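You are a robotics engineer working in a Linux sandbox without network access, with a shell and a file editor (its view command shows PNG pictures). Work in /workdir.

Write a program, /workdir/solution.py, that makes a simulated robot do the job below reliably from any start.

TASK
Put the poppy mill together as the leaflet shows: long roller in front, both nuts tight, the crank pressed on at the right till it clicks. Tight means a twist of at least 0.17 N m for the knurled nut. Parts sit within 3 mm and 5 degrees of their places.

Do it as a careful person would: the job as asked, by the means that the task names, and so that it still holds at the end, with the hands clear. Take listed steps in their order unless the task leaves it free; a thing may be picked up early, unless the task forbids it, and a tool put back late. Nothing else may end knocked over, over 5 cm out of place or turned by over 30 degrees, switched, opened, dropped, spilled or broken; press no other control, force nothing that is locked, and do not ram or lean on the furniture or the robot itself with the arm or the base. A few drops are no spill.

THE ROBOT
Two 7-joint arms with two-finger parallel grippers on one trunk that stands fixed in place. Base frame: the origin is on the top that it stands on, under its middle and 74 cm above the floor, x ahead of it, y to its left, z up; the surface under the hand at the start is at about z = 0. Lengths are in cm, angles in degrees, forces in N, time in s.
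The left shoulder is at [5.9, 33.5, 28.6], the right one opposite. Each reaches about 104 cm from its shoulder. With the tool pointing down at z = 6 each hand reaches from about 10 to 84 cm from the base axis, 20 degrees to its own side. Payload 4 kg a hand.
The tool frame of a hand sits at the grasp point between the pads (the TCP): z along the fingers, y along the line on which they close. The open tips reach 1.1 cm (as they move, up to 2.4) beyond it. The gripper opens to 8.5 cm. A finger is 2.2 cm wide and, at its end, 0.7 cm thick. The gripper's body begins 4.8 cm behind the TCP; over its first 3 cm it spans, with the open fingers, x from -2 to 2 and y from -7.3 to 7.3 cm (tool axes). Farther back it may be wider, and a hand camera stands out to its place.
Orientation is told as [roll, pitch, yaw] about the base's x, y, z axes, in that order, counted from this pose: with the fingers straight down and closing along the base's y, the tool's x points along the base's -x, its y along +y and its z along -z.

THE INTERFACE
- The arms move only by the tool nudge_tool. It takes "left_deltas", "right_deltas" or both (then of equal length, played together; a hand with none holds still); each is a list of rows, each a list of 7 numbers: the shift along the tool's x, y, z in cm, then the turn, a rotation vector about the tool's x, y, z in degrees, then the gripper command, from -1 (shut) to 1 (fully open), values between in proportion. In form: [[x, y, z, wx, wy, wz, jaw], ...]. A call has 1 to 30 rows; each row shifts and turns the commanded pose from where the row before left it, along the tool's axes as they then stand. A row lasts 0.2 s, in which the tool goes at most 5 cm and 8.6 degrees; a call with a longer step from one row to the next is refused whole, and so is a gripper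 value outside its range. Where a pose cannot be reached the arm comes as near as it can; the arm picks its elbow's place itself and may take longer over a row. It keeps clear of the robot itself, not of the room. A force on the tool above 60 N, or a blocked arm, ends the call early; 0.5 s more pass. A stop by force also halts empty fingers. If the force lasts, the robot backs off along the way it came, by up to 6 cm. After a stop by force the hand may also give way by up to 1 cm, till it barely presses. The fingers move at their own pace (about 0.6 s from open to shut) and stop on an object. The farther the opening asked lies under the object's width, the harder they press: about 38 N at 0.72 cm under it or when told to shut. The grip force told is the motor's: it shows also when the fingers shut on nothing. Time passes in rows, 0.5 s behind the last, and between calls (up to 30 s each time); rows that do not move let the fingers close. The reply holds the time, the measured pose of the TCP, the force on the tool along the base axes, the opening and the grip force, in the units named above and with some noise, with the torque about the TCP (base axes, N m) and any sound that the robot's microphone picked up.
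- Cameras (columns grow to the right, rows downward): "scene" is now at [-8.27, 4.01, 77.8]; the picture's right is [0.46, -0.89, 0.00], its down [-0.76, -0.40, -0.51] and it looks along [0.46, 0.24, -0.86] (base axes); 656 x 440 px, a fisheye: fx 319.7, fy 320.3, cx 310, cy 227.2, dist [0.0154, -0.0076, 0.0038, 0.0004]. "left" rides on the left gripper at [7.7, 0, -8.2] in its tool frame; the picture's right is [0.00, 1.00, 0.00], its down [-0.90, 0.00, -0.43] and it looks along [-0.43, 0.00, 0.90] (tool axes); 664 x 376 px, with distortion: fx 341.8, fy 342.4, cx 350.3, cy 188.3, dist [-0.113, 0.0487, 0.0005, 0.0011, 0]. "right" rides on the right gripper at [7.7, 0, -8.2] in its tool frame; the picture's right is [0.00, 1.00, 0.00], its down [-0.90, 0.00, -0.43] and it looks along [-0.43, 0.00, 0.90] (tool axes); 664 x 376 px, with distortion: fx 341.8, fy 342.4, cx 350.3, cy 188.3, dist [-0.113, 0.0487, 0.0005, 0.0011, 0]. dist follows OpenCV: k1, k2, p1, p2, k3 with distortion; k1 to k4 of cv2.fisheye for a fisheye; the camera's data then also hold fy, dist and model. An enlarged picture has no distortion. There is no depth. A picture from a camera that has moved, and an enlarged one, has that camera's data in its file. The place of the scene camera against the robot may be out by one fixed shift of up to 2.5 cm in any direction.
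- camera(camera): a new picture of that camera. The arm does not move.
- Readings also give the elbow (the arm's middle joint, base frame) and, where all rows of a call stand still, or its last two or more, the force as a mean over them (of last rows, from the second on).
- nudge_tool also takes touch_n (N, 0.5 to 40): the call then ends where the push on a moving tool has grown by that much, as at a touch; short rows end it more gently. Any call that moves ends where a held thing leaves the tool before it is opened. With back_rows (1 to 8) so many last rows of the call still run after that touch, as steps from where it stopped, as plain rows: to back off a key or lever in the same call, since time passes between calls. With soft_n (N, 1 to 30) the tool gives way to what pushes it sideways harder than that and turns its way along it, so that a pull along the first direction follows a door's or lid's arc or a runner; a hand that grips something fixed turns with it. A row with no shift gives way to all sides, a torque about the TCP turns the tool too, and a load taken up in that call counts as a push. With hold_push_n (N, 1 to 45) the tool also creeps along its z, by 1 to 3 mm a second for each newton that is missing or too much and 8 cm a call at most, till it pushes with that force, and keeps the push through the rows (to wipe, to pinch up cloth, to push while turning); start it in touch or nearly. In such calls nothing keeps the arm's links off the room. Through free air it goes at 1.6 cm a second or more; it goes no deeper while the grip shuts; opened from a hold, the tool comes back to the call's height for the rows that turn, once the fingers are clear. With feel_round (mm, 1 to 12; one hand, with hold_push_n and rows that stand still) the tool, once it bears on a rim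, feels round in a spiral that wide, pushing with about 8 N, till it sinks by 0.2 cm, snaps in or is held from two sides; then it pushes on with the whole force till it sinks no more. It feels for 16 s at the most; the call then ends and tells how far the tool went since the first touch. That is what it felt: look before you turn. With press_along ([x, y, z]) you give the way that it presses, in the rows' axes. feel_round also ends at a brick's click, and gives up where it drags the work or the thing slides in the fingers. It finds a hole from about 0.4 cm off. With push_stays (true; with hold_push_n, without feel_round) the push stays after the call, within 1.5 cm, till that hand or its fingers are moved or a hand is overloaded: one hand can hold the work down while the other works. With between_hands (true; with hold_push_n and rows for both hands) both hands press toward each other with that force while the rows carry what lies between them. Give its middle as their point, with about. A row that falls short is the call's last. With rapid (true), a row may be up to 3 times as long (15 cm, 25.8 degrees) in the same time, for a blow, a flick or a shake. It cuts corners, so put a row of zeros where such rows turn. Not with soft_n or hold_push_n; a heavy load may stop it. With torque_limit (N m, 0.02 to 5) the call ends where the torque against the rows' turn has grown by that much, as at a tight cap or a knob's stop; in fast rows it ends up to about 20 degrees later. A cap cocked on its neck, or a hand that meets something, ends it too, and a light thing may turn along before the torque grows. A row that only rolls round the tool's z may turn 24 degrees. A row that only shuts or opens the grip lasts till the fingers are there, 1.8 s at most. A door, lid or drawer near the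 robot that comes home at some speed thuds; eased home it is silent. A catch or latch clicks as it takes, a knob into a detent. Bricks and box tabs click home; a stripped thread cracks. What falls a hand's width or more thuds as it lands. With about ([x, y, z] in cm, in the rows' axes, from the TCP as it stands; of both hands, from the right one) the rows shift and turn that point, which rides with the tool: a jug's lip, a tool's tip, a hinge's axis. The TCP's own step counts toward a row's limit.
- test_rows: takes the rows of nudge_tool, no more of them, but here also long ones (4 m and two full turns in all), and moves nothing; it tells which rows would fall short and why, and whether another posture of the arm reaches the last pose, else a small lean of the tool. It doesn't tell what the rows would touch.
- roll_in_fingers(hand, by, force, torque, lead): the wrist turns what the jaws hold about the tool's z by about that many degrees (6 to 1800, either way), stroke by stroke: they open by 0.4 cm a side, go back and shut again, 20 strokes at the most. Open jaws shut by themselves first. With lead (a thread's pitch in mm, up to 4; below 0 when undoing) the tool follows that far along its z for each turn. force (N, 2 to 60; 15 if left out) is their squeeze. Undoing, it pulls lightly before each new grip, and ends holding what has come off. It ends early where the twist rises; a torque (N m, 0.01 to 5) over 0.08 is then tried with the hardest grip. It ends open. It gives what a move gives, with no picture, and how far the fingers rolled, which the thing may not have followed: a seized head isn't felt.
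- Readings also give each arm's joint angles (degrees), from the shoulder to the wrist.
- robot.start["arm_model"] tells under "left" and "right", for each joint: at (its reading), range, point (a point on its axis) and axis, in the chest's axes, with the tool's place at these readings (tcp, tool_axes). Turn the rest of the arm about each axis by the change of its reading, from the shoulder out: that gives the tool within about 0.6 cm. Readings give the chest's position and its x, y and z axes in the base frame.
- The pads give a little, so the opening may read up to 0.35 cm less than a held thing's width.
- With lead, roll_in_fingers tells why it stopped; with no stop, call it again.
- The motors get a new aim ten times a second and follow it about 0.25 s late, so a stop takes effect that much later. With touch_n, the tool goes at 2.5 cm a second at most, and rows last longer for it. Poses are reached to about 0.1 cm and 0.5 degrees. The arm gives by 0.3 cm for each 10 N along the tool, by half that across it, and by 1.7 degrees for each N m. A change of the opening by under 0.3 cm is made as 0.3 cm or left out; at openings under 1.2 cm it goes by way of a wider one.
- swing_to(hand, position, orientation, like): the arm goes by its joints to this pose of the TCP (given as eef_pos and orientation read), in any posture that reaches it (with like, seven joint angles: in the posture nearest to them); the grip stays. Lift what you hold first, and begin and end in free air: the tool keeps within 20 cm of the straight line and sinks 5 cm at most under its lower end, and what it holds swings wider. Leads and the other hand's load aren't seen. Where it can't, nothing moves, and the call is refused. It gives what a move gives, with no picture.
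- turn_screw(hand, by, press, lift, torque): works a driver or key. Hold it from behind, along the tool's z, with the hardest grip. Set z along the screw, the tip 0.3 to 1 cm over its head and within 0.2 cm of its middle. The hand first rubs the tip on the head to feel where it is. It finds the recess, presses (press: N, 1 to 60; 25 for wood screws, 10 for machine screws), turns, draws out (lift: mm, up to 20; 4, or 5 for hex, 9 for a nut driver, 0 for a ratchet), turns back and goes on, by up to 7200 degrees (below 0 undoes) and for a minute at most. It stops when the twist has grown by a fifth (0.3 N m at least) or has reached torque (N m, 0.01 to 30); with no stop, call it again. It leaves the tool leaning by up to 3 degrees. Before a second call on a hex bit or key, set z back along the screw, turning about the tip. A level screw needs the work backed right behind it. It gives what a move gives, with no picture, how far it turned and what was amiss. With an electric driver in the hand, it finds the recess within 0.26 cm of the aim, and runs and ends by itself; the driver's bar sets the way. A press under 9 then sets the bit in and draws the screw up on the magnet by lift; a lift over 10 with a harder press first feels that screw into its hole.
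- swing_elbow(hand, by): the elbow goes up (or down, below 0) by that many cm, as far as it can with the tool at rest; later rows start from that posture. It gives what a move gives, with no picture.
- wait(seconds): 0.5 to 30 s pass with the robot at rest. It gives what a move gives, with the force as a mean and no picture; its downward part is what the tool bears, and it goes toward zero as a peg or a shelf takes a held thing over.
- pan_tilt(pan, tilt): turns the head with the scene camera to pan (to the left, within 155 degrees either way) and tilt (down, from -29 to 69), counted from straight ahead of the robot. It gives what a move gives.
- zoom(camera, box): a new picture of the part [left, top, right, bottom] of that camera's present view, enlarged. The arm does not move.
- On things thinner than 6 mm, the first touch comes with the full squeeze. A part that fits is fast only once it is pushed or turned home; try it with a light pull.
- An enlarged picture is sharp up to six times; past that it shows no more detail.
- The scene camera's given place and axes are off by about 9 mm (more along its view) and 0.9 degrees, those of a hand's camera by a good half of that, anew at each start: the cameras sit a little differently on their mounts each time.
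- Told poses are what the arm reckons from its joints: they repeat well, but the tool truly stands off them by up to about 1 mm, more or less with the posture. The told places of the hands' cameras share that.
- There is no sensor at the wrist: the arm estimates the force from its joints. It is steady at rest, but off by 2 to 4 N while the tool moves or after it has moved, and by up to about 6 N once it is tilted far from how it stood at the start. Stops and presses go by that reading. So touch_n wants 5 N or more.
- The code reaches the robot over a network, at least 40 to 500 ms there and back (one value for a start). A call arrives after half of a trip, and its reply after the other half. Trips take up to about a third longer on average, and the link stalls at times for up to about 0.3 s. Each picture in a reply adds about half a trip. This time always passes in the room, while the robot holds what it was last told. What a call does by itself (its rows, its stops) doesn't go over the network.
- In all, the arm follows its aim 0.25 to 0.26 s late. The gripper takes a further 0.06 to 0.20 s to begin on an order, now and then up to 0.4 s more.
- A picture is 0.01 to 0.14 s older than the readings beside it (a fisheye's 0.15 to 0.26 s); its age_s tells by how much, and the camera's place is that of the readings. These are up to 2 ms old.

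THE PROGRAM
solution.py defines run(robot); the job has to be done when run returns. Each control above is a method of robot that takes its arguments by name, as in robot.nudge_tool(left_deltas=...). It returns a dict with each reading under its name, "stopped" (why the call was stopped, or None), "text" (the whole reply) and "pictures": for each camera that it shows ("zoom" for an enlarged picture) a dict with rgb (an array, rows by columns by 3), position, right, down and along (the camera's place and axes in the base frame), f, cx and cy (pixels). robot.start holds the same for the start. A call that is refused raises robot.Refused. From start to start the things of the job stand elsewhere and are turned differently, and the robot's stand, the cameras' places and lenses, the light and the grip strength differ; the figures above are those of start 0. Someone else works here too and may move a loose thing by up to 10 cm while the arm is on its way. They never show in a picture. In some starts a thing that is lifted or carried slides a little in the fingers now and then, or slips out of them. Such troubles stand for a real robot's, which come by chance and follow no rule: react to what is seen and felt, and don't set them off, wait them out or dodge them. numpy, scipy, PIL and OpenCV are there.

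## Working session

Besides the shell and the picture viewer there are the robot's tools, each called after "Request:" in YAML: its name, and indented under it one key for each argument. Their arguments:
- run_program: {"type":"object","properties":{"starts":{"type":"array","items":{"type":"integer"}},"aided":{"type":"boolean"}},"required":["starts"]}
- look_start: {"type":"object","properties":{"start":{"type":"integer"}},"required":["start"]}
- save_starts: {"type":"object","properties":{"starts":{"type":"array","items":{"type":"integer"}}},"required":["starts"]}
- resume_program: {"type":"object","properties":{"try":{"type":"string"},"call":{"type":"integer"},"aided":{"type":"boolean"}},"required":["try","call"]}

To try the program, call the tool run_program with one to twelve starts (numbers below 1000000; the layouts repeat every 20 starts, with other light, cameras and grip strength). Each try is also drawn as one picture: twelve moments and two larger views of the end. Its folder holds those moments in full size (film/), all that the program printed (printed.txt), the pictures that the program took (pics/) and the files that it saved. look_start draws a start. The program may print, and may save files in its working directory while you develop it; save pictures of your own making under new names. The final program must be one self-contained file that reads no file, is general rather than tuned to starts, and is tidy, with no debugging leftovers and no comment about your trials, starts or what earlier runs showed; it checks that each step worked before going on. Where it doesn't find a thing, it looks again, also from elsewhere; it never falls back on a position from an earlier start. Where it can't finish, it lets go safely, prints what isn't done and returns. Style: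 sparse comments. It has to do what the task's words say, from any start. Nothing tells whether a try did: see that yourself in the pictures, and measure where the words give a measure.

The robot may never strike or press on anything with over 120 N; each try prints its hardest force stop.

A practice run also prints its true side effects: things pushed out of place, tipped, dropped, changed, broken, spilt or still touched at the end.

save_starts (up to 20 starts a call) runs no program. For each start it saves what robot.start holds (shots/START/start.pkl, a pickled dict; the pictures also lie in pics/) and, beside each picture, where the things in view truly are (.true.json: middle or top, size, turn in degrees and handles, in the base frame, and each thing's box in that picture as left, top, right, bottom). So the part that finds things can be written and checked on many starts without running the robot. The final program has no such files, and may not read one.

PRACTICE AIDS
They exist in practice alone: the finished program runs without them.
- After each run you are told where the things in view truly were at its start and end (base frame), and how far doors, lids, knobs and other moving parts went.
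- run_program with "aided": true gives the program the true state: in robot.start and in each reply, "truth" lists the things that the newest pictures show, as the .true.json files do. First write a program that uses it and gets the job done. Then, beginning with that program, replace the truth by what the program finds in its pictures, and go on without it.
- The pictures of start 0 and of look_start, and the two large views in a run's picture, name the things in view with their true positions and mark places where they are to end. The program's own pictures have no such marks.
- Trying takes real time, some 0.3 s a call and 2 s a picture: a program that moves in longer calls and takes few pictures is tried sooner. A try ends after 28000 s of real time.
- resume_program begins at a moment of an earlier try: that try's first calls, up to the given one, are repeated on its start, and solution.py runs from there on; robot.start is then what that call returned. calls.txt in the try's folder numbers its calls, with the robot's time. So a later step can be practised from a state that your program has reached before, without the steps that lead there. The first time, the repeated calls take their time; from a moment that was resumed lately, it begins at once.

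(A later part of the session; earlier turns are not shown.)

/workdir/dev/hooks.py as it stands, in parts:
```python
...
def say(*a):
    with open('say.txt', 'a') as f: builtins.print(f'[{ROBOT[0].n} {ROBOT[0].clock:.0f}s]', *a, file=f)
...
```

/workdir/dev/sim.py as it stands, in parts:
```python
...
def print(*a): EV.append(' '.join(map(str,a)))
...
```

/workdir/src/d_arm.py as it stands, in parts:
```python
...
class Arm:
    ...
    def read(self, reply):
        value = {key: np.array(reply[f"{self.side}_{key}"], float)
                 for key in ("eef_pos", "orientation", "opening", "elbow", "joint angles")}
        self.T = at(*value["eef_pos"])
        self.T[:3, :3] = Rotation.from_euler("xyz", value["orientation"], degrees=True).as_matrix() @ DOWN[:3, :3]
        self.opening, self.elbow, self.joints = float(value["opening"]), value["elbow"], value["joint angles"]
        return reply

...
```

Request:
run_program:
  starts: [408,409,410,411,412,413,414]

```text
start 408: the program ran to its end; ended at 1108 s after 370 calls; force stops 0; side effects: none; picture: runs/039_start408/film.png
truly, at the start (base frame, cm): meal scuttle middle [26.8, 25.4, 2.5], turned -121.0 degrees; long roller middle [27.0, -24.6, 2.8], turned 37.0 degrees; short roller middle [20.4, -27.8, 2.8], turned 37.0 degrees; axle keeper middle [50.0, 2.1, 1.6], turned 85.0 degrees; axle keeper middle [40.1, 19.0, 1.6], turned 77.0 degrees; seed hopper middle [21.9, -3.4, 4.3], turned 86.0 degrees; hopper cover middle [39.9, -33.1, 1.8], turned 8.0 degrees; knurled nut middle [34.8, 7.1, 0.8], turned 76.0 degrees; knurled nut middle [47.4, 16.3, 0.8], turned 171.0 degrees; mill crank middle [20.5, -44.9, 1.1], turned 98.0 degrees; roller rest middle [23.3, -25.6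, 1.6], turned -53.0 degrees
truly, at the end (base frame, cm): meal scuttle middle [38.3, -9.9, 3.7], turned -90.0 degrees; long roller middle [38.0, -11.3, 9.6], turned -180.0 degrees; short roller middle [41.7, -10.0, 9.6], turned -180.0 degrees; axle keeper middle [39.9, -4.3, 11.8], turned 90.0 degrees; axle keeper middle [39.9, -15.7, 11.8], turned 90.0 degrees; seed hopper middle [39.9, -10.0, 15.9], turned 90.0 degrees; hopper cover middle [40.0, -9.9, 21.2], turned 90.0 degrees; knurled nut middle [39.8, -4.3, 14.2], turned 58.0 degrees; knurled nut middle [39.8, -15.7, 14.2], turned -22.0 degrees; mill crank middle [37.9, -20.2, 6.3], turned 180.0 degrees
[69] LAY hopper [48. 36.] [0]
[158] left keeper: the keeper 1 slipped out of the fingers
[314] PRESS True 24 [-0.9  0.   0.5] went 0.31
[336] caught hopper
[370] The poppy mill is put together.

start 409: the program ran to its end; ended at 960 s after 396 calls; force stops 0; side effects: none; picture: runs/039_start409/film.png
truly, at the start (base frame, cm): meal scuttle middle [21.5, -7.3, 2.5], turned -10.0 degrees; long roller middle [26.3, -33.2, 2.8], turned -31.0 degrees; short roller middle [20.8, -28.3, 2.8], turned -31.0 degrees; axle keeper middle [43.2, 7.3, 1.6], turned 86.0 degrees; axle keeper middle [8.0, -5.8, 1.6], turned 162.0 degrees; seed hopper middle [24.0, 17.8, 4.3], turned 179.0 degrees; hopper cover middle [44.8, -38.6, 1.8], turned 142.0 degrees; knurled nut middle [45.0, 13.2, 0.8], turned -122.0 degrees; knurled nut middle [34.8, 23.2, 0.8], turned -85.0 degrees; mill crank middle [30.9, -47.5, 2.9], turned 179.0 degrees; leaflet middle [65.8, -42.9, 13.3], turned -86.0 degrees
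truly, at the end (base frame, cm): meal scuttle middle [38.3, -10.0, 3.7], turned -90.0 degrees; long roller middle [37.9, -11.3, 9.6], turned 0.0 degrees; short roller middle [41.6, -9.9, 9.6], turned 0.0 degrees; axle keeper middle [39.7, -4.2, 11.8], turned 90.0 degrees; axle keeper middle [39.8, -15.7, 11.8], turned -90.0 degrees; seed hopper middle [39.7, -10.0, 15.9], turned 90.0 degrees; hopper cover middle [39.8, -9.9, 21.2], turned -90.0 degrees; knurled nut middle [39.8, -4.3, 14.2], turned -136.0 degrees; mill crank middle [37.9, -20.2, 6.3], turned 0.0 degrees
[64] scuttle: the scuttle slipped out of the fingers
[162] left keeper: the fingers didn't close on the keeper 1
[316] PRESS True 14 [ 0. -0.  1.] went 0.11
[332] hopper: the hopper slipped out of the fingers
[396] The poppy mill is put together.

start 410: the program ran to its end; ended at 989 s after 357 calls; force stops 0; side effects: none; picture: runs/039_start410/film.png
truly, at the start (base frame, cm): meal scuttle middle [24.0, -2.1, 2.5], turned -98.0 degrees; long roller middle [22.1, -25.6, 2.8], turned -11.0 degrees; short roller middle [15.3, -22.9, 2.8], turned -11.0 degrees; axle keeper middle [25.2, 13.1, 1.6], turned -35.0 degrees; axle keeper middle [33.7, 18.8, 1.6], turned 160.0 degrees; seed hopper middle [56.2, 8.7, 4.3], turned -110.0 degrees; hopper cover middle [37.6, -28.4, 1.8], turned 169.0 degrees; knurled nut middle [39.5, 10.2, 0.8], turned 119.0 degrees; knurled nut middle [27.7, 24.1, 0.8], turned -65.0 degrees; mill crank middle [37.7, -48.0, 2.9], turned -153.0 degrees; roller rest middle [18.9, -23.6, 1.6], turned -101.0 degrees
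truly, at the end (base frame, cm): meal scuttle middle [38.3, -9.9, 3.7], turned -90.0 degrees; long roller middle [37.9, -11.3, 9.6], turned 0.0 degrees; short roller middle [41.6, -9.9, 9.6], turned 0.0 degrees; axle keeper middle [39.8, -4.2, 11.8], turned -90.0 degrees; axle keeper middle [39.7, -15.6, 11.8], turned 90.0 degrees; seed hopper middle [39.8, -9.9, 15.9], turned -90.0 degrees; hopper cover middle [39.8, -9.9, 21.2], turned -90.0 degrees; knurled nut middle [39.8, -4.3, 14.2], turned 91.0 degrees; knurled nut middle [39.8, -15.7, 14.2], turned -113.0 degrees; mill crank middle [38.0, -20.2, 6.3], turned 4.0 degrees
[164] left nut: the nut 1 slipped out of the fingers
[279] PRESS True 19 [-0.2  0.   1. ] went 0.11
[293] hopper: the hopper slipped out of the fingers
[357] The poppy mill is put together.

start 411: the program ran to its end; ended at 954 s after 334 calls; force stops 0; side effects: none; picture: runs/039_start411/film.png
truly, at the start (base frame, cm): meal scuttle middle [50.3, -12.3, 2.5], turned 149.0 degrees; long roller middle [68.8, -14.8, 2.8], turned 108.0 degrees; short roller middle [69.7, -22.0, 2.8], turned 108.0 degrees; axle keeper middle [27.5, -16.0, 1.6], turned 59.0 degrees; axle keeper middle [39.9, 0.5, 1.6], turned 47.0 degrees; seed hopper middle [28.0, 12.1, 4.3], turned -169.0 degrees; hopper cover middle [75.7, 7.9, 1.8], turned -139.0 degrees; knurled nut middle [26.1, -5.1, 0.8], turned 123.0 degrees; knurled nut middle [21.4, -8.8, 0.8], turned 85.0 degrees; mill crank middle [79.9, -9.7, 2.9], turned -83.0 degrees; roller rest middle [68.6, -18.6, 1.6], turned 18.0 degrees
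truly, at the end (base frame, cm): meal scuttle middle [54.9, 3.3, 3.7], turned 0.0 degrees; long roller middle [56.3, 2.9, 9.6], turned -90.0 degrees; short roller middle [55.1, 6.6, 9.6], turned 90.0 degrees; axle keeper middle [60.7, 4.8, 11.8], turned -180.0 degrees; axle keeper middle [49.3, 4.8, 11.8], turned 0.0 degrees; seed hopper middle [55.0, 4.8, 15.9], turned 180.0 degrees; hopper cover middle [55.1, 4.8, 21.2], turned 179.0 degrees; knurled nut middle [49.3, 4.8, 14.2], turned 105.0 degrees; knurled nut middle [60.7, 4.8, 14.2], turned 132.0 degrees; mill crank middle [65.2, 2.9, 6.3], turned 110.0 degrees
[227] LAY crank [ 49. -22.] [2]
[247] LAY crank [24. -9.] [0]
[278] PRESS True 19 [-1.  0. -0.] went 0.2
[300] caught hopper
[334] The poppy mill is put together.

start 412: the program ran to its end; ended at 880 s after 342 calls; force stops 0; side effects: none; picture: runs/039_start412/film.png
truly, at the start (base frame, cm): meal scuttle middle [16.8, -5.8, 2.5], turned -62.0 degrees; long roller middle [44.9, -32.1, 2.8], turned -3.0 degrees; short roller middle [37.7, -30.3, 2.8], turned -3.0 degrees; axle keeper middle [39.8, 7.4, 1.6], turned -9.0 degrees; axle keeper middle [24.8, 16.6, 1.6], turned -34.0 degrees; seed hopper middle [50.4, 14.9, 4.3], turned -20.0 degrees; hopper cover middle [55.3, -8.1, 1.8], turned -3.0 degrees; knurled nut middle [34.1, 18.0, 0.8], turned -90.0 degrees; knurled nut middle [23.1, 24.5, 0.8], turned 13.0 degrees; mill crank middle [36.5, -47.7, 1.1], turned -53.0 degrees; roller rest middle [41.4, -30.5, 1.6], turned -93.0 degrees; leaflet middle [62.2, -40.6, 13.3], turned -83.0 degrees
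truly, at the end (base frame, cm): meal scuttle middle [38.3, -10.1, 3.7], turned -90.0 degrees; long roller middle [37.9, -11.3, 9.6], turned 180.0 degrees; short roller middle [41.7, -10.0, 9.6], turned 180.0 degrees; axle keeper middle [39.7, -4.2, 11.8], turned -90.0 degrees; axle keeper middle [39.8, -15.6, 11.8], turned -90.0 degrees; seed hopper middle [39.8, -10.0, 15.9], turned -90.0 degrees; hopper cover middle [39.9, -10.0, 21.2], turned 90.0 degrees; knurled nut middle [39.8, -4.3, 14.2], turned -117.0 degrees; knurled nut middle [39.8, -15.7, 14.2], turned -37.0 degrees; mill crank middle [37.9, -20.2, 6.3], turned 180.0 degrees
[175] left nut: the nut sits askew in the fingers
[176] LAY nut 1 [22.  8.] [0]
[273] PRESS True 24 [ 1. -0. -0.] went 0.14
[319] caught cover
[328] caught cover
[342] The poppy mill is put together.

start 413: the program ran to its end; ended at 1418 s after 583 calls; force stops 0; side effects: none; picture: runs/039_start413/film.png
truly, at the start (base frame, cm): meal scuttle middle [29.6, 24.3, 2.5], turned -171.0 degrees; long roller middle [21.4, -8.7, 2.8], turned 26.0 degrees; short roller middle [14.3, -10.7, 2.8], turned 26.0 degrees; axle keeper middle [22.2, 6.2, 1.6], turned 92.0 degrees; axle keeper middle [19.3, 12.7, 1.6], turned 30.0 degrees; seed hopper middle [37.4, 44.4, 4.3], turned 110.0 degrees; hopper cover middle [37.5, -28.2, 1.8], turned -178.0 degrees; knurled nut middle [44.4, 24.5, 0.8], turned 35.0 degrees; knurled nut middle [38.8, 24.2, 0.8], turned -146.0 degrees; mill crank middle [19.5, -32.7, 1.1], turned -46.0 degrees; roller rest middle [17.6, -9.0, 1.6], turned -64.0 degrees
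truly, at the end (base frame, cm): meal scuttle middle [38.3, 0.1, 3.7], turned -90.0 degrees; long roller middle [37.9, -1.3, 9.6], turned 180.0 degrees; short roller middle [41.6, 0.0, 9.6], turned 0.0 degrees; axle keeper middle [39.9, 5.7, 11.8], turned 90.0 degrees; axle keeper middle [39.8, -5.7, 11.8], turned -90.0 degrees; seed hopper middle [39.8, 0.1, 15.9], turned 90.0 degrees; hopper cover middle [39.8, 0.1, 21.2], turned -90.0 degrees; knurled nut middle [39.8, 5.7, 14.2], turned 1.0 degrees; knurled nut middle [39.8, -5.7, 14.2], turned 163.0 degrees; mill crank middle [37.8, -10.2, 6.3], turned 179.0 degrees
[181] left nut: the nut 1 isn't to be seen where it was put
[266] right nut: the nut 1 isn't where it was
[301] right nut: the nut 1 isn't where it was
[335] right nut: the nut 1 isn't where it was
[368] right nut: the nut 1 isn't where it was
[406] LAY nut 1 [48. 31.] [1]
[428] LAY nut 1 [48. 30.] [0]
[487] LAY crank [44. 31.] [0]
[517] PRESS False 24 [-1.  0. -0.] went 0.03
[529] PRESS True 32 [-1.  0. -0.] went 0.12
[570] caught cover
[583] The poppy mill is put together.

start 414: the program ran to its end; ended at 1014 s after 345 calls; force stops 0; side effects: none; picture: runs/039_start414/film.png
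truly, at the start (base frame, cm): meal scuttle middle [17.5, 17.1, 2.5], turned -80.0 degrees; long roller middle [25.6, -26.5, 2.8], turned 32.0 degrees; short roller middle [18.7, -29.2, 2.8], turned 32.0 degrees; axle keeper middle [25.2, -11.5, 1.6], turned 76.0 degrees; axle keeper middle [30.8, 23.2, 1.6], turned -36.0 degrees; seed hopper middle [49.5, 8.0, 4.3], turned 49.0 degrees; hopper cover middle [40.8, -34.5, 1.8], turned -2.0 degrees; knurled nut middle [31.8, 14.2, 0.8], turned -105.0 degrees; knurled nut middle [40.5, 28.6, 0.8], turned -79.0 degrees; mill crank middle [25.1, -42.2, 1.1], turned 91.0 degrees; leaflet middle [62.7, -29.3, 13.3], turned -85.0 degrees; roller rest middle [21.8, -27.2, 1.6], turned -58.0 degrees
truly, at the end (base frame, cm): meal scuttle middle [38.3, -10.1, 3.7], turned -90.0 degrees; long roller middle [37.9, -11.3, 9.6], turned 180.0 degrees; short roller middle [41.7, -10.0, 9.6], turned 0.0 degrees; axle keeper middle [39.9, -4.2, 11.8], turned 90.0 degrees; axle keeper middle [39.7, -15.8, 11.8], turned -90.0 degrees; seed hopper middle [39.8, -10.0, 15.9], turned 90.0 degrees; hopper cover middle [39.8, -10.0, 21.2], turned 90.0 degrees; knurled nut middle [39.8, -4.3, 14.2], turned -127.0 degrees; knurled nut middle [39.8, -15.7, 14.2], turned 164.0 degrees; mill crank middle [37.9, -20.2, 6.3], turned 179.0 degrees
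[110] short roller: the short roller slipped out of the fingers
[290] PRESS True 19 [-1.   0.   0.3] went 0.15
[312] caught hopper
[345] The poppy mill is put together.
```

```bash
cd /workdir; awk '/STEP left nut/{f=1} /STEP crank/{f=0} f' runs/039_start413/say.txt | grep -v "travel\|choose.*NONE\|lambda\|match sight\|straighten" | sed -n '1,24p;42,100p' | cut -c1-170
```

```text
[160 256s] ==== STEP left nut
[160 256s] choose nut 1 left w 2.45 open 4.65 pick [38.79 24.26  2.79] tilt 0 roll 192 play 11 put [39.81  5.69 16.74] tilt 0 roll 186 play 45 0.9s
[165 265s]   match inspect nut [0.69 1.  ]
[165 265s]   inspect nut 1 [38.8  24.31 -0.01 -0.02  0.    1.92] moved [0.05 1.49]
[168 269s]   feel short -0.1 err [ 0.1  -0.03  0.1  -0.18  0.19  0.22] F [-0.2, 0.0, 0.5]
[169 271s]   jaws 0.0 2.43 F [-0.2, 0.1, 0.4]
[175 277s]   sight hold [-0.09  0.   -0.03] [0.24 0.08 0.02]
[175 277s]   anchor [ 0.02  0.05 -0.   -0.01  0.   -0.02]
[178 281s]   feel short 0.78 err [ 0.02  0.07 -0.78  0.34  0.08 -0.08] F [-0.3, -0.3, 0.7]
[179 281s]   sight hold [ 0.    0.   -0.01] [-0.17  0.13  0.01]
[179 281s]   NUT SET [-0.03  0.    0.03] [0.04 0.21]
[180 304s]    > roll_in_fingers the grip shut on nothing None
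[180 304s]   roll 240 0.27 False 210.0 z 16.57
[181 304s]   anchor [-0.01  0.06 -0.06 -0.02  0.   -0.07]
[181 304s]   match check nut [0.   0.25]
[181 304s] PRINT left nut: the nut 1 isn't to be seen where it was put
[182 306s] FIND AGAIN
[191 310s]   find scene nut 0.4 [  58.8   -53.02    1.26   16.42 -118.86 -118.86]
[203 330s]   looks 3 at [ 58.58 -52.25   1.26]
[203 330s]   cand nut 1 False [0. 0. 0.] [ 39.8    5.75  14.16  -0.11  -0.19 -14.82] 3.2s
[203 330s]   cand nut 1 False [-73.45   0.25   0.94] [ 57.42 -51.39   1.18  72.19  64.54  64.54] 3.2s
[203 330s]   cand nut 1 False [-80.82   0.25   0.96] [ 57.06 -49.28   1.22  67.05  72.65  72.65] 3.2s
[212 346s]   looks 3 at [39.8   5.75 15.05]
[212 346s]   cand nut 1 False [-172.12    0.01    0.64] [22.43  4.22  0.01  0.   -0.    0.17] 1.3s
[237 439s]   sight hold [-0.01  0.01  0.07] [ 0.09 -0.08 -0.01]
[237 439s]   anchor [ 0.01  0.07 -0.01 -0.01  0.   -0.  ]
[240 444s]   feel short 0.6 err [-0.02  0.05 -0.6   0.1   0.02  0.11] F [0.5, -1.6, 1.6]
[241 444s]   sight hold [-0.01 -0.    0.03] [-0.08 -0.12 -0.01]
[241 444s]   NUT SET [-0.05 -0.01 -0.03] [0.06 0.15]
[243 457s]   roll 240 0.27 False None z 16.73
[244 457s]   anchor [ 0.    0.05 -0.01 -0.    0.01 -0.05]
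[244 457s]   match check nut [0.84 1.  ]
[244 457s] CHECK nut 2 [  0.03   5.71  13.9    0.11   0.31 -30.51]
[247 518s]   roll 720 0.27 False None z 16.52
[248 518s]   anchor [-0.02  0.08 -0.03 -0.01 -0.    0.1 ]
[248 518s]   match check nut [0.85 1.  ]
[248 518s] CHECK nut 2 [  0.06   5.72  13.64  -0.1    0.11 -30.64]
[250 578s]   roll 720 0.27 False 720.0 z 16.36
[251 578s]   anchor [-0.05  0.04 -0.02 -0.01 -0.   -0.  ]
[251 578s]   match check nut [0.86 1.  ]
[251 578s] CHECK nut 2 [  0.07   5.73  13.46  -0.09  -0.17 -30.55]
[253 611s]   roll 360 0.27 False 360.0 z 16.27
[254 611s]   anchor [-0.05  0.04 -0.02 -0.01 -0.    0.01]
[254 611s]   match check nut [0.85 1.  ]
[254 611s] CHECK nut 2 [  0.06   5.72  13.37  -0.08  -0.18 -30.44]
[257 629s]   roll 360 0.27 True None z 16.27
[258 629s]   anchor [-0.09  0.03 -0.02 -0.   -0.   -0.  ]
[258 629s]   match check nut [0.86 1.  ]
[258 629s] CHECK nut 2 [  0.08   5.74  13.31   0.13  -0.14 -30.82]
[261 643s]   roll 120 0.27 True None z 16.08
[262 643s]   anchor [-0.04  0.05 -0.05 -0.01  0.01 -0.04]
[262 643s]   match check nut [0.85 1.  ]
[262 643s] CHECK nut 2 [  0.05   5.74  13.34   0.29  -0.22 -30.9 ]
[263 645s] ==== STEP right nut
[263 645s] MAKE WAY nut 1
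[263 645s] choose nut 1 left w 2.45 open 3.95 pick [38.84 -0.15 13.71] tilt 25 roll 85 play 41 put [48.   31.22  3.03] tilt 30 roll 143 play 37 4.3s
[263 645s] choose nut 1 left w 2.45 open 3.95 pick [38.84 -0.15 13.71] tilt 25 roll 85 play 41 put [49.22 30.    3.03] tilt 30 roll 178 play 36 3.0s
[266 658s]   match inspect nut [0.31 1.  ]
[266 658s] PRINT right nut: the nut 1 isn't where it was
[266 658s] FIND AGAIN
[276 667s]   find scene nut 0.39 [  58.8   -53.03    1.26   16.63 -118.74 -118.74]
[287 681s]   looks 3 at [ 58.58 -52.26   1.26]
[287 681s]   cand nut 1 False [0. 0. 0.] [ 39.96   0.25  12.33 119.31 -93.75 -38.8 ] 2.9s
[287 681s]   cand nut 1 False [-47.55   0.28   0.91] [ 57.23 -48.95   1.17  64.95  75.63  75.63] 2.9s
[287 681s]   cand nut 1 False [-63.01   0.24   0.81] [ 58.68 -52.11  -0.04  -0.    -0.     1.65] 2.9s
[296 696s]   looks 3 at [39.48  0.23 12.39]
[296 696s]   cand nut 1 False [382.12   0.63   1.  ] [ 39.95   0.22  12.32 118.03 -95.87 -39.4 ] 1.2s
[296 696s]   cand nut 1 False [-83.83   0.1    0.43] [ 52.45 -12.26   0.     0.     0.     1.02] 1.2s
[296 696s]   cand nut 1 False [-87.04   0.17   0.49] [ 51.97 -12.15   1.27  83.27  40.39  40.39] 1.2s
[296 696s]   cand nut 1 True [283.86   0.67   0.97] [ 38.73   0.2   10.62  39.06  18.27 128.75] 37.5s
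[296 696s]   cand nut 1 True [280.93   0.67   0.97] [ 38.73   0.2   10.62 -14.58  31.47 -44.5 ] 37.5s
[296 696s]   cand nut 1 True [249.2    0.62   0.96] [  38.45    0.33   11.19  -73.45   32.24 -127.52] 37.5s
[296 696s] MAKE WAY nut 1
[296 696s] choose nut 1 left w 2.45 open 3.95 pick [38.82 -0.14 13.69] tilt 25 roll 87 play 40 put [48.   31.22  3.03] tilt 30 roll 143 play 37 4.7s
[296 696s] choose nut 1 left w 2.45 open 3.95 pick [38.82 -0.14 13.69] tilt 25 roll 87 play 40 put [49.22 30.    3.03] tilt 30 roll 178 play 36 3.2s
[301 737s]   match inspect nut [0.31 1.  ]
[301 737s] PRINT right nut: the nut 1 isn't where it was
[301 737s] FIND AGAIN
[310 742s]   find scene nut 0.39 [  58.79  -53.03    1.26   15.68 -119.29 -119.29]
[321 759s]   looks 3 at [ 58.58 -52.26   1.26]
[321 759s]   cand nut 1 False [5.37 0.33 0.87] [ 55.92 -39.76   1.25  65.87  74.35  74.35] 3.5s
[321 759s]   cand nut 1 False [0. 0. 0.] [ 39.95   0.22  12.32 118.03 -95.87 -39.4 ] 3.5s
[321 759s]   cand nut 1 False [-39.41   0.28   0.91] [ 55.74 -39.54   1.24  72.96  63.22  63.22] 3.5s
```

```bash
cd /workdir; for r in 038_start400 038_start406 039_start408 039_start411 039_start414; do echo == $r; awk '/STEP hopper/{f=1} /STEP cover/{f=0} f' runs/$r/say.txt | grep "sight hold\|anchor\|feel\|CHECK\|choose hopper [lr]" | cut -c1-170; done; grep "CHECK nut" runs/039_start409/say.txt
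```

```text
== 038_start400
[268 799s] choose hopper left w 7.8 open 8.5 pick [60.49  8.49  7.56] tilt 0 roll 145 play 48 put [39.79  0.2  19.12] tilt 0 roll 135 play 52 0.5s
[274 808s]   feel short -0.05 err [ 0.07 -0.02  0.05 -0.12  0.04 -0.07] F [1.1, 1.9, 0.8]
[281 817s]   sight hold [-0.08 -0.01 -0.  ] [ 0.1  -0.34 -0.15]
[281 817s]   anchor [ 0.04 -0.05 -0.01  0.01 -0.02 -0.01]
[284 821s]   feel short 0.72 err [ 0.05 -0.01 -0.72  0.09  0.04  0.28] F [0.0, -0.9, -0.9]
[288 824s]   sight hold [-0.02 -0.   -0.  ] [ 0.02 -0.21  0.02]
[288 824s]   anchor [ 0.04 -0.03 -0.01  0.   -0.   -0.03]
[291 828s]   feel short 0.14 err [-0.02  0.   -0.14 -0.19 -0.05 -0.02] F [1.5, -1.6, -0.5]
[294 830s]   anchor [ 0.02 -0.02 -0.01  0.   -0.02 -0.06]
[294 830s] CHECK hopper [  -0.06    0.1    11.59    0.11    0.17 -179.95]
== 038_start406
[317 947s] choose hopper left w 7.8 open 8.5 pick [53.85 13.1   7.56] tilt 0 roll 83 play 40 put [39.76 -9.97 19.12] tilt 0 roll 128 play 46 0.5s
[324 992s]   feel short 0.03 err [ 0.06  0.03 -0.03  0.22  0.34 -0.27] F [-0.1, -1.1, 1.6]
[331 1003s]   sight hold [-0.02 -0.    0.1 ] [ 0.07 -0.47  0.28]
[331 1003s]   anchor [-0.01 -0.08 -0.01  0.01  0.01 -0.13]
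[334 1008s]   feel short 0.69 err [ 0.04  0.03 -0.69 -0.14 -0.06 -0.25] F [-1.6, -1.3, 0.0]
[338 1012s]   sight hold [-0.01 -0.   -0.  ] [ 0.   -0.09  0.02]
[338 1012s]   anchor [-0.04 -0.06 -0.01  0.01  0.01 -0.18]
[341 1018s]   feel short 0.13 err [ 0.09 -0.   -0.13  0.07  0.05 -0.08] F [-1.3, -2.6, 1.8]
[344 1021s]   anchor [-0.03 -0.07 -0.02  0.01 -0.   -0.18]
[344 1021s] CHECK hopper [ 0.    0.   11.58  0.25 -0.04  0.08]
== 039_start408
[318 1012s] choose hopper left w 7.8 open 8.5 pick [48.1  36.14  7.54] tilt 0 roll 126 play 28 put [ 39.86 -10.07  19.12] tilt 0 roll 128 play 46 0.0s
[326 1028s]   feel short 0.14 err [ 0.01  0.1  -0.14 -0.14 -0.06 -0.  ] F [2.0, 0.5, 1.4]
[333 1041s]   sight hold [-0.17 -0.01  0.14] [ 0.12 -0.64  0.  ]
[333 1041s]   anchor [ 0.02  0.05 -0.01 -0.01  0.02  0.16]
[336 1046s]   feel short 1.0 err [ 0.01  0.04 -1.    0.12 -0.02  0.17] F [-0.9, -3.3, -1.2]
[340 1050s]   sight hold [ 0.03 -0.    0.  ] [ 0.04  0.28 -0.04]
[340 1050s]   anchor [-0.03  0.04 -0.01 -0.   -0.01  0.14]
[343 1056s]   feel short 0.11 err [ 0.02  0.13 -0.11 -0.24 -0.37  0.11] F [0.4, -2.1, 2.5]
[346 1060s]   anchor [-0.02  0.05 -0.02 -0.01 -0.01  0.14]
[346 1060s] CHECK hopper [  0.09  -0.09  11.55   0.16   0.4  179.89]
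== 039_start411
[282 876s] choose hopper right w 7.8 open 8.5 pick [27.95 12.01  7.57] tilt 0 roll 143 play 38 put [54.98  4.77 19.12] tilt 0 roll 127 play 28 0.6s
[290 891s]   feel short 0.02 err [ 0.01 -0.07 -0.02 -0.02  0.02 -0.11] F [0.8, 0.9, -0.8]
[297 900s]   sight hold [0.03 0.01 0.05] [-0.05 -0.33 -0.32]
[297 900s]   anchor [-0.01 -0.01 -0.01  0.   -0.02  0.03]
[300 905s]   feel short 0.69 err [-0.06 -0.07 -0.7   0.24 -0.15 -0.03] F [-0.6, -1.3, -1.6]
[304 908s]   sight hold [-0.01 -0.   -0.01] [ 0.05 -0.1  -0.02]
[304 908s]   anchor [ 0.02 -0.01 -0.01  0.    0.01  0.04]
[307 913s]   feel short 0.17 err [ 0.07  0.02 -0.16  0.1  -0.02  0.05] F [-0.4, 0.6, -0.9]
[310 916s]   anchor [ 0.02 -0.02 -0.01  0.    0.01  0.02]
[310 916s] CHECK hopper [ 0.07  0.04 11.6   0.09 -0.11 -0.13]
== 039_start414
[294 929s] choose hopper right w 7.8 open 8.5 pick [49.47  8.01  7.56] tilt 0 roll 264 play 48 put [ 39.81 -10.05  19.12] tilt 0 roll 214 play 47 0.5s
[302 944s]   feel short 0.02 err [ 0.03  0.03 -0.02  0.03  0.13 -0.2 ] F [0.1, 0.7, 0.8]
[309 955s]   sight hold [-0.1   0.01  0.38] [-0.05 -0.34 -0.07]
[309 955s]   anchor [ 0.01 -0.03 -0.01  0.   -0.03  0.07]
[312 961s]   feel short 0.48 err [ 0.05 -0.   -0.48 -0.15  0.03 -0.03] F [0.4, 0.3, -0.8]
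[316 965s]   sight hold [-0.04 -0.01  0.35] [ 0.1  -0.21  0.11]
[316 965s]   anchor [-0.01 -0.03 -0.01  0.   -0.02  0.06]
[319 971s]   feel short 0.09 err [ 0.01 -0.05 -0.09  0.05 -0.18  0.06] F [-1.1, 0.3, 2.4]
[322 974s]   anchor [ 0.02 -0.01 -0.02  0.    0.02  0.09]
[322 974s] CHECK hopper [  -0.03    0.01   11.55    0.15    0.18 -179.97]
[241 381s] CHECK nut 1 [  0.03   5.69  13.9   -0.15  -0.36 -15.02]
[244 440s] CHECK nut 1 [  0.02   5.68  13.71  -0.38  -0.34 -15.01]
[247 500s] CHECK nut 1 [  0.01   5.67  13.52  -0.54  -0.33 -15.  ]
[251 536s] CHECK nut 1 [  0.02   5.67  13.39  -0.61  -0.66 -15.41]
[255 552s] CHECK nut 1 [  0.01   5.69  13.4   -0.15  -0.25 -15.08]
[258 566s] CHECK nut 1 [  0.02   5.68  13.4   -0.31  -0.32 -15.25]
[281 619s] CHECK nut 2 [ -0.01  -5.68  13.87  -0.51   0.58 -30.54]
[284 679s] CHECK nut 2 [  0.02  -5.69  13.69  -0.5    0.48 -30.46]
[287 739s] CHECK nut 2 [ -0.01  -5.69  13.48  -0.75   0.46 -30.73]
[290 772s] CHECK nut 2 [ -0.02  -5.7   13.38  -0.91   0.54 -30.98]
[294 789s] CHECK nut 2 [  0.03  -5.71  13.39  -0.32   0.44 -31.08]
[297 802s] CHECK nut 2 [  0.03  -5.71  13.38   0.02   0.2  -31.3 ]
```

View /workdir/runs/039_start409/film.png

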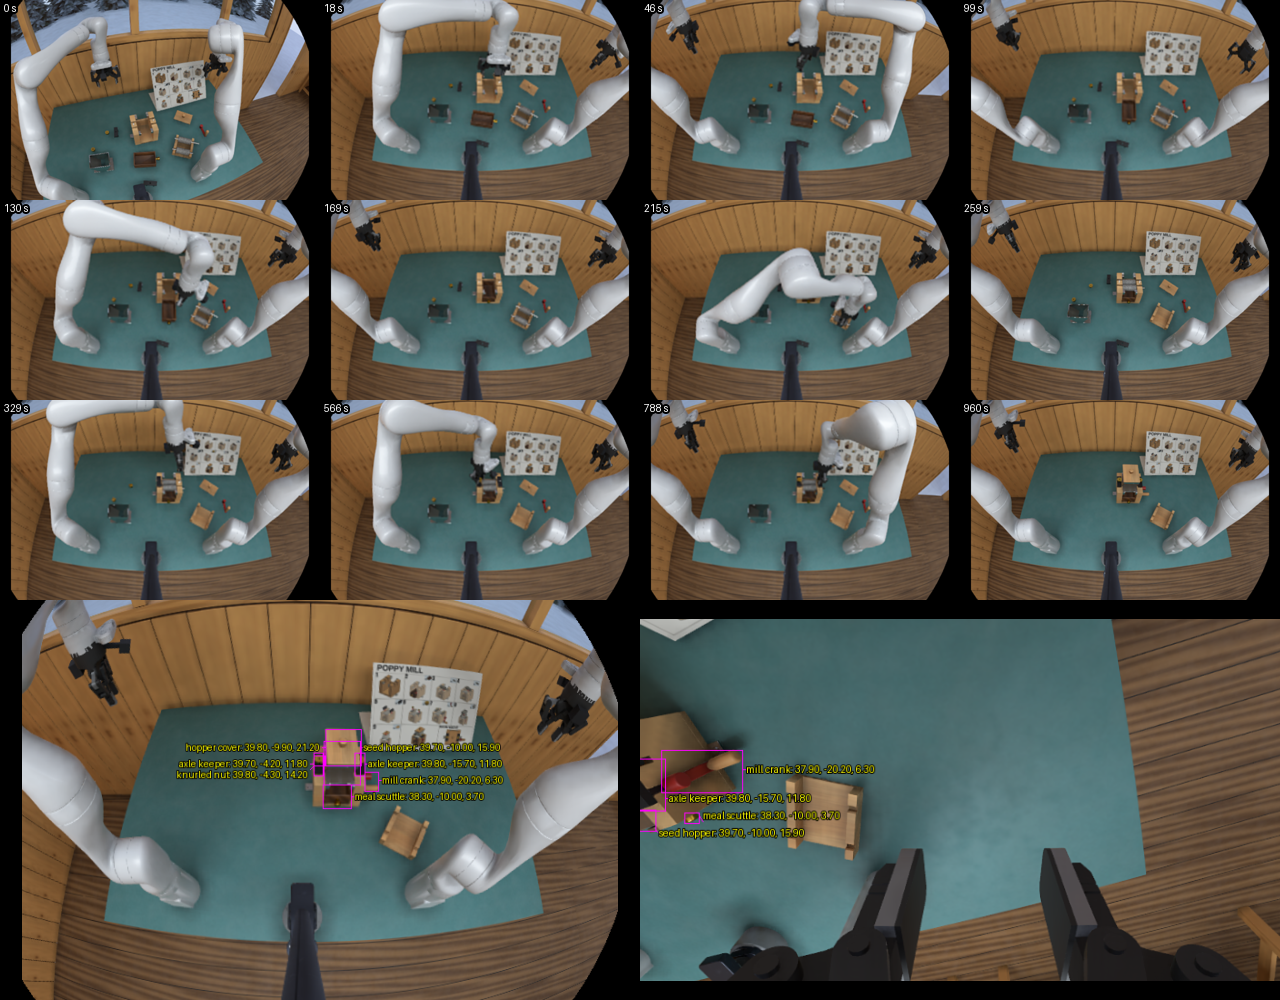

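```bash
cd /workdir; python3 - <<'E'
import glob,re,collections
rows=[]
for f in sorted(glob.glob('runs/03[2-9]*/say.txt')):
    L=open(f).read().split('\n'); 
    for i,l in enumerate(L):
        if 'NUT SET' in l:
            fs=[x for x in L[max(0,i-30):i] if 'feel short' in x][-1]
            short=float(fs.split('short')[1].split()[0]); F=fs.split('F ')[1]
            nxt=[x for x in L[i:i+14] if 'CHECK' in x or 'PRINT' in x or ' roll ' in x or 'shut on' in x][:3]
            z=[x.split('z ')[-1] for x in nxt if ' roll ' in x]
            c=[x.split('[')[2].split()[2] if 'CHECK' in x else x[-40:] for x in nxt if ' roll ' not in x]
            rows.append((short,f[5:17],F,l.split('SET')[1],z,c[:1]))
rows.sort()
print(len(rows),sorted(collections.Counter(round(r[0]*20)/20 for r in rows).items()))
for r in rows[:4]+rows[-22:]: print(*r)
E
grep -A22 "^--- 178 " runs/039_start413/log.txt | grep -v "right_\|chest\|head" | cut -c1-200; grep -A24 "^--- 180 " runs/039_start413/log.txt | grep -v "right_\|chest\|head" | cut -c1-250
```

```text
86 [(0.55, 8), (0.6, 40), (0.65, 28), (0.7, 2), (0.75, 6), (0.8, 2)]
0.55 032_start214 [-1.2, 0.1, 1.0]  [ 0.    0.09 -0.01] [0.09 0.75] ['16.75', '16.46'] ['13.88']
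0.56 034_start311 [-0.4, 0.3, 0.9]  [0.03 0.04 0.01] [0.05 0.41] ['16.77', '16.53'] ['13.89']
0.56 036_start315 [-0.4, -0.2, 3.1]  [-0.02 -0.02 -0.03] [0.05 0.45] ['16.75', '16.68'] ['13.82']
0.57 033_start300 [-0.2, -0.6, 0.6]  [0.01 0.04 0.01] [0.04 0.19] ['16.91', '16.48'] ['13.87']
0.64 033_start304 [-1.0, -1.5, 1.8]  [-0.03  0.07 -0.05] [0.09 0.11] ['16.7', '16.53'] ['13.92']
0.64 034_start310 [-0.6, -1.7, 0.9]  [-0.    0.01 -0.03] [0.03 0.22] ['16.63', '16.49'] ['13.93']
0.64 038_start402 [0.1, -0.9, 1.7]  [ 0.02  0.02 -0.06] [0.06 0.44] ['16.83', '16.53'] ['13.89']
0.65 034_start313 [-0.9, -0.6, -2.6]  [-0.03  0.02 -0.11] [0.11 0.28] ['16.86', '16.62'] ['13.91']
0.65 038_start400 [1.5, -0.9, -0.2]  [ 0.05 -0.   -0.02] [0.05 0.29] ['16.79', '16.65'] ['13.92']
0.65 038_start403 [1.9, -1.1, 1.6]  [ 0.01  0.02 -0.02] [0.03 0.21] ['16.6', '16.65'] ['13.9']
0.66 032_start215 [-1.3, 1.7, 1.5]  [-0.01  0.03 -0.04] [0.05 0.62] ['17.11', '16.55'] ['13.89']
0.66 033_start304 [-0.3, -1.0, -1.0]  [-0.01  0.01 -0.07] [0.08 0.26] ['16.92', '16.57'] ['13.9']
0.66 036_start319 [1.4, -0.2, 0.6]  [ 0.06  0.06 -0.04] [0.09 0.42] ['16.9', '16.63'] ['13.91']
0.67 032_start219 [-1.3, -1.9, -1.5]  [ 0.07  0.06 -0.03] [0.09 0.14] ['16.81', '16.52'] ['13.91']
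0.67 038_start403 [1.0, -0.2, -2.7]  [ 0.04  0.   -0.09] [0.1  0.04] ['16.77', '16.54'] ['13.9']
0.67 039_start411 [-2.3, 0.0, -0.7]  [ 0.02 -0.06  0.03] [0.07 0.6 ] ['16.68', '16.61'] ['13.99']
0.68 034_start307 [1.4, -0.1, 1.5]  [ 0.03  0.02 -0.02] [0.04 0.47] ['16.76', '16.65'] ['13.93']
0.69 039_start411 [-2.8, 0.0, -4.0]  [ 0.09  0.04 -0.04] [0.1  0.26] ['17.12', '16.54'] ['13.99']
0.73 033_start306 [-0.7, 0.1, -0.9]  [-0.02 -0.06  0.01] [0.07 0.52] ['16.91', '16.69'] ['13.95']
0.73 038_start400 [1.6, -0.3, -2.2]  [0.04 0.05 0.05] [0.08 0.76] ['16.97', '16.58'] ['13.97']
0.73 039_start408 [1.4, 2.3, -3.5]  [ 0.02 -0.01 -0.15] [0.15 0.82] ['17.02', '16.69'] ['13.95']
0.74 039_start412 [-1.2, -1.6, 0.6]  [ 0.02 -0.    0.01] [0.02 5.73] ['[176 276s] choose nut 1 right w 2.39 open 2.39 pick [40.03 -4.6  17.93] tilt 6 roll 106 play 45 put [22.26  7.77  2.77] tilt 6 roll 98 play 21 0.1s'] ['t nut: the nut sits askew in the fingers']
0.76 032_start214 [1.0, -0.2, 1.0]  [-0.03  0.01 -0.17] [0.18 0.21] ['16.9'] []
0.76 039_start414 [-0.8, 0.3, 2.2]  [ 0.02 -0.02  0.06] [0.07 0.18] ['16.95', '16.63'] ['13.95']
0.78 033_start303 [-0.2, -0.6, 0.0]  [ 0.04 -0.02 -0.02] [0.05 3.33] ['16.77'] []
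0.78 039_start413 [-0.3, -0.3, 0.7]  [-0.03  0.    0.03] [0.04 0.21] ['16.57'] ['in_fingers the grip shut on nothing None']
--- 178 nudge_tool {'touch_n': 6}
clock: 281.1
left_eef_pos: [39.87, 5.62, 16.88]
left_orientation: [-0.1, 0.0, 135.2]
left_ft_force: [-0.3, -0.3, 0.7]
left_moment: [0.12, 0.14, 0.39]
left_opening: 2.43
left_finger_force: 41.5
left_joint angles: [9.6, 33.0, -44.2, 99.6, 26.7, 58.3, -18.8]
left_elbow: [28.41, 29.9, 64.09]
left joints allow a turn about the tool's z of: [230.0, -240.0]
stopped in row 13 (left hand): the force on the tool changed by as much as was asked; the commanded pose now lies on the row's line, as far along as the tool got
--- 180 roll_in_fingers {'hand': 'left', 'by': 240.0, 'torque': 0.27, 'lead': 1.0}
clock: 303.8
left_eef_pos: [39.68, 5.53, 16.57]
left_orientation: [0.0, 0.2, 104.8]
left_ft_force: [-0.8, -0.4, 0.2]
left_mean force: [-0.79, -0.45, 0.18]
left_moment: [-0.02, 0.03, 0.37]
left_opening: 0.0
left_finger_force: 33.7
left_joint angles: [9.9, 33.0, -43.8, 100.1, 26.5, 57.5, 11.6]
left_elbow: [28.41, 29.79, 64.09]
fingers rolled: 210.0
strokes: 2
```

```bash
cd /workdir; python3 - <<'E'
import glob,re,collections,numpy as np
rows=[]
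for f in sorted(glob.glob('runs/03[2-9]*/say.txt')):
    L=open(f).read().split('\n'); 
    for i,l in enumerate(L):
        if 'NUT SET' in l:
            fs=[x for x in L[max(0,i-30):i] if 'feel short' in x][-1]
            short=float(fs.split('short')[1].split()[0]); e=[float(v) for v in fs.split('err [')[1].split(']')[0].split()]
            s=[float(v) for v in l.split('SET [')[1].split(']')[0].split()]
            rows.append((short,np.hypot(e[0],e[1]),np.hypot(s[0],s[1]),s[2],f[9:17],l.split()[0]))
R=np.array([r[:4] for r in rows])
for lo,hi in ((0,.6),(.6,.65),(.65,.7),(.7,1)):
    m=(R[:,0]>=lo)&(R[:,0]<hi); print(lo,hi,m.sum(),R[m].mean(0).round(3),R[m].std(0).round(3))
for r in rows:
    if r[4] in ('start214','start303','start306','start400','start408','start412','start413','start414','start411'): print(np.round(r[:4],2),r[4:])
E
grep -B3 -A10 "^--- 17[67] " runs/039_start413/log.txt | grep "left_eef\|---"; sed -n '176,179p' runs/039_start413/calls.txt
```

```text
0 0.6 23 [ 0.579  0.064  0.051 -0.015] [0.012 0.034 0.024 0.03 ]
0.6 0.65 44 [ 0.619  0.057  0.036 -0.024] [0.013 0.027 0.019 0.021]
0.65 0.7 11 [ 0.665  0.058  0.052 -0.041] [0.012 0.028 0.028 0.036]
0.7 1 8 [ 0.751  0.083  0.038 -0.023] [0.02  0.058 0.016 0.083]
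[ 0.76  0.14  0.03 -0.17] ('start214', '[180')
[ 0.62  0.08  0.02 -0.04] ('start214', '[188')
[ 0.55  0.02  0.09 -0.01] ('start214', '[226')
[ 0.6   0.08  0.06 -0.02] ('start303', '[223')
[ 0.78  0.2   0.04 -0.02] ('start303', '[262')
[0.61 0.04 0.02 0.01] ('start303', '[270')
[ 0.58  0.09  0.   -0.01] ('start306', '[214')
[0.73 0.02 0.06 0.01] ('start306', '[252')
[0.73 0.04 0.06 0.05] ('start400', '[179')
[ 0.65  0.08  0.05 -0.02] ('start400', '[217')
[ 0.63  0.1   0.04 -0.02] ('start408', '[237')
[ 0.73  0.08  0.02 -0.15] ('start408', '[273')
[ 0.69  0.04  0.1  -0.04] ('start411', '[169')
[0.67 0.04 0.06 0.03] ('start411', '[202')
[0.74 0.01 0.02 0.01] ('start412', '[169')
[ 0.63  0.09  0.02 -0.03] ('start412', '[202')
[0.6  0.02 0.03 0.02] ('start412', '[236')
[0.78 0.07 0.03 0.03] ('start413', '[179')
[ 0.6   0.05  0.05 -0.03] ('start413', '[241')
[ 0.61  0.06  0.04 -0.03] ('start413', '[460')
[ 0.61  0.05  0.01 -0.02] ('start414', '[215')
[0.76 0.09 0.03 0.06] ('start414', '[254')
--- 177 nudge_tool {}
left_eef_pos: [39.87, 5.61, 17.87]
176 277.2 s test_rows
177 278.0 s nudge_tool
178 281.1 s nudge_tool
179 281.2 s zoom
```

```bash
cd /workdir; awk '/STEP right nut/{f=1} /STEP crank/{f=0} f' runs/039_start413/say.txt | grep "cand\|inspect\|feel\|jaws\|choose nut 1 [lr]" | tail -32 | head -22 | cut -c1-170; grep "^\[2[23][0-9] " runs/039_start413/say.txt | grep "cand\|looks"; ls runs/039_start413/o{266,296,301,4[0-1]?,39?}*; python3 - <<'E'
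import cv2,numpy as np,glob
a=cv2.imread('runs/039_start413/o296_seek0.jpg'); b=cv2.imread('runs/039_start413/o301_nut.jpg')
c=cv2.imread(sorted(glob.glob('runs/039_start413/o40?_nut.jpg'))[0])
h,w=b.shape[:2]
top=np.hstack([cv2.resize(a[100:280,k*664+222:k*664+442],(442,360),interpolation=cv2.INTER_CUBIC) for k in range(3)])
bot=np.hstack([cv2.resize(b,(663,376)),cv2.resize(c,(663,376))])
cv2.imwrite('/tmp/a.png',np.vstack([top,bot]))
E
```

```text
[387 883s]   cand nut 1 False [0. 0. 0.] [ 39.95   0.25  12.36 118.19 -95.61 -39.33] 3.6s
[387 883s]   cand nut 1 False [-36.41   0.29   0.95] [ 55.79 -39.5    1.28  72.76  63.56  63.56] 3.6s
[387 883s]   cand nut 1 False [-38.15   0.3    0.97] [ 57.8  -41.71   1.07  72.94 -63.24 -63.24] 3.6s
[398 902s]   cand nut 1 False [508.21   0.75   0.98] [ 39.88   0.26  12.3  117.78 -96.27 -39.51] 1.8s
[398 902s]   cand nut 1 False [-20.64   0.3    0.63] [ 52.31 -12.17   1.25  79.71  49.67  49.67] 1.8s
[398 902s]   cand nut 1 False [-133.91    0.12    0.67] [ 53.07 -12.41   1.25  72.73 -63.61 -63.61] 1.8s
[398 902s] choose nut 1 left w 2.45 open 4.65 pick [39.25 -0.03 13.82] tilt 11 roll 111 play 46 put [47.18 28.58  2.7 ] tilt 45 roll 195 play 39 5.4s
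[398 902s] choose nut 1 left w 2.45 open 4.65 pick [39.25 -0.03 13.82] tilt 11 roll 111 play 46 put [48.   31.64  2.7 ] tilt 45 roll 155 play 51 4.4s
[401 921s]   match inspect nut [0.59 1.  ]
[401 921s]   inspect nut 1 [ 39.89   0.26  12.29 118.6  -94.9  -39.15] moved [0.02 1.19]
[404 925s]   feel short 0.05 err [-0.02  0.04 -0.05 -0.33 -0.16  0.05] F [0.1, -0.7, 0.8]
[405 926s]   jaws 0.0 2.43 F [0.2, -0.4, 1.0]
[413 939s]   feel short 0.13 err [-0.12  0.03 -0.07 -0.18  0.17  0.24] F [-1.6, -3.5, 3.4]
[414 940s]   jaws 3.13 3.14 F [-1.6, -2.7, 1.3]
[416 943s]   match inspect nut [0.58 1.  ]
[416 943s]   inspect nut 1 [48.29 30.94  1.15 90.16 -0.17  0.28] moved [0.3  0.13]
[416 943s] choose nut 1 right w 2.45 open 4.65 pick [48.28 28.66  2.91] tilt 30 roll 292 play 28 put [46.29 29.54  2.27] tilt 60 roll 319 play 21 0.2s
[416 943s] choose nut 1 right w 2.45 open 4.65 pick [48.28 28.66  2.91] tilt 30 roll 292 play 28 put [46.29 29.54  2.27] tilt 60 roll 319 play 21 0.3s
[423 958s]   match inspect nut [0.68 1.  ]
[423 958s]   inspect nut 1 [48.36 30.75  1.13 90.19 -1.05 -0.59] moved [0.2  1.12]
[426 962s]   feel short -0.01 err [ 0.15 -0.03  0.01  0.33 -0.1   0.11] F [-1.0, 0.6, 0.1]
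[427 964s]   jaws 0.0 2.5 F [-1.5, 0.7, -0.2]
[221 385s]   looks 3 at [39.2   0.25 11.32]
[221 385s]   cand nut 1 False [-90.58   0.16   0.55] [ 52.26 -12.06   1.23  78.72  51.92  51.92] 1.0s
[221 385s]   cand nut 1 False [-119.44    0.05    0.57] [ 52.28 -12.13  -0.01   0.     0.     0.5 ] 1.0s
[221 385s]   cand nut 1 False [-125.1     0.09    0.61] [ 53.88 -11.27   1.26  79.03 -51.23 -51.23] 1.0s
[221 385s]   cand nut 1 True [410.35   0.66   1.  ] [ 39.96   0.25  12.33 119.31 -93.75 -38.8 ] 33.5s
[221 385s]   cand nut 1 True [402.52   0.65   1.  ] [  39.96    0.25   12.33  -90.73 -116.65   32.26] 33.5s
[221 385s]   cand nut 1 True [402.45   0.65   1.  ] [  39.96    0.25   12.32 -101.8  -109.35   35.74] 33.5s
runs/039_start413/o266_nut.jpg
runs/039_start413/o296_seek0.jpg
runs/039_start413/o296_seek1.jpg
runs/039_start413/o301_nut.jpg
runs/039_start413/o398_seek0.jpg
runs/039_start413/o401_nut.jpg
runs/039_start413/o411_nut.jpg
runs/039_start413/o416_nut.jpg
```

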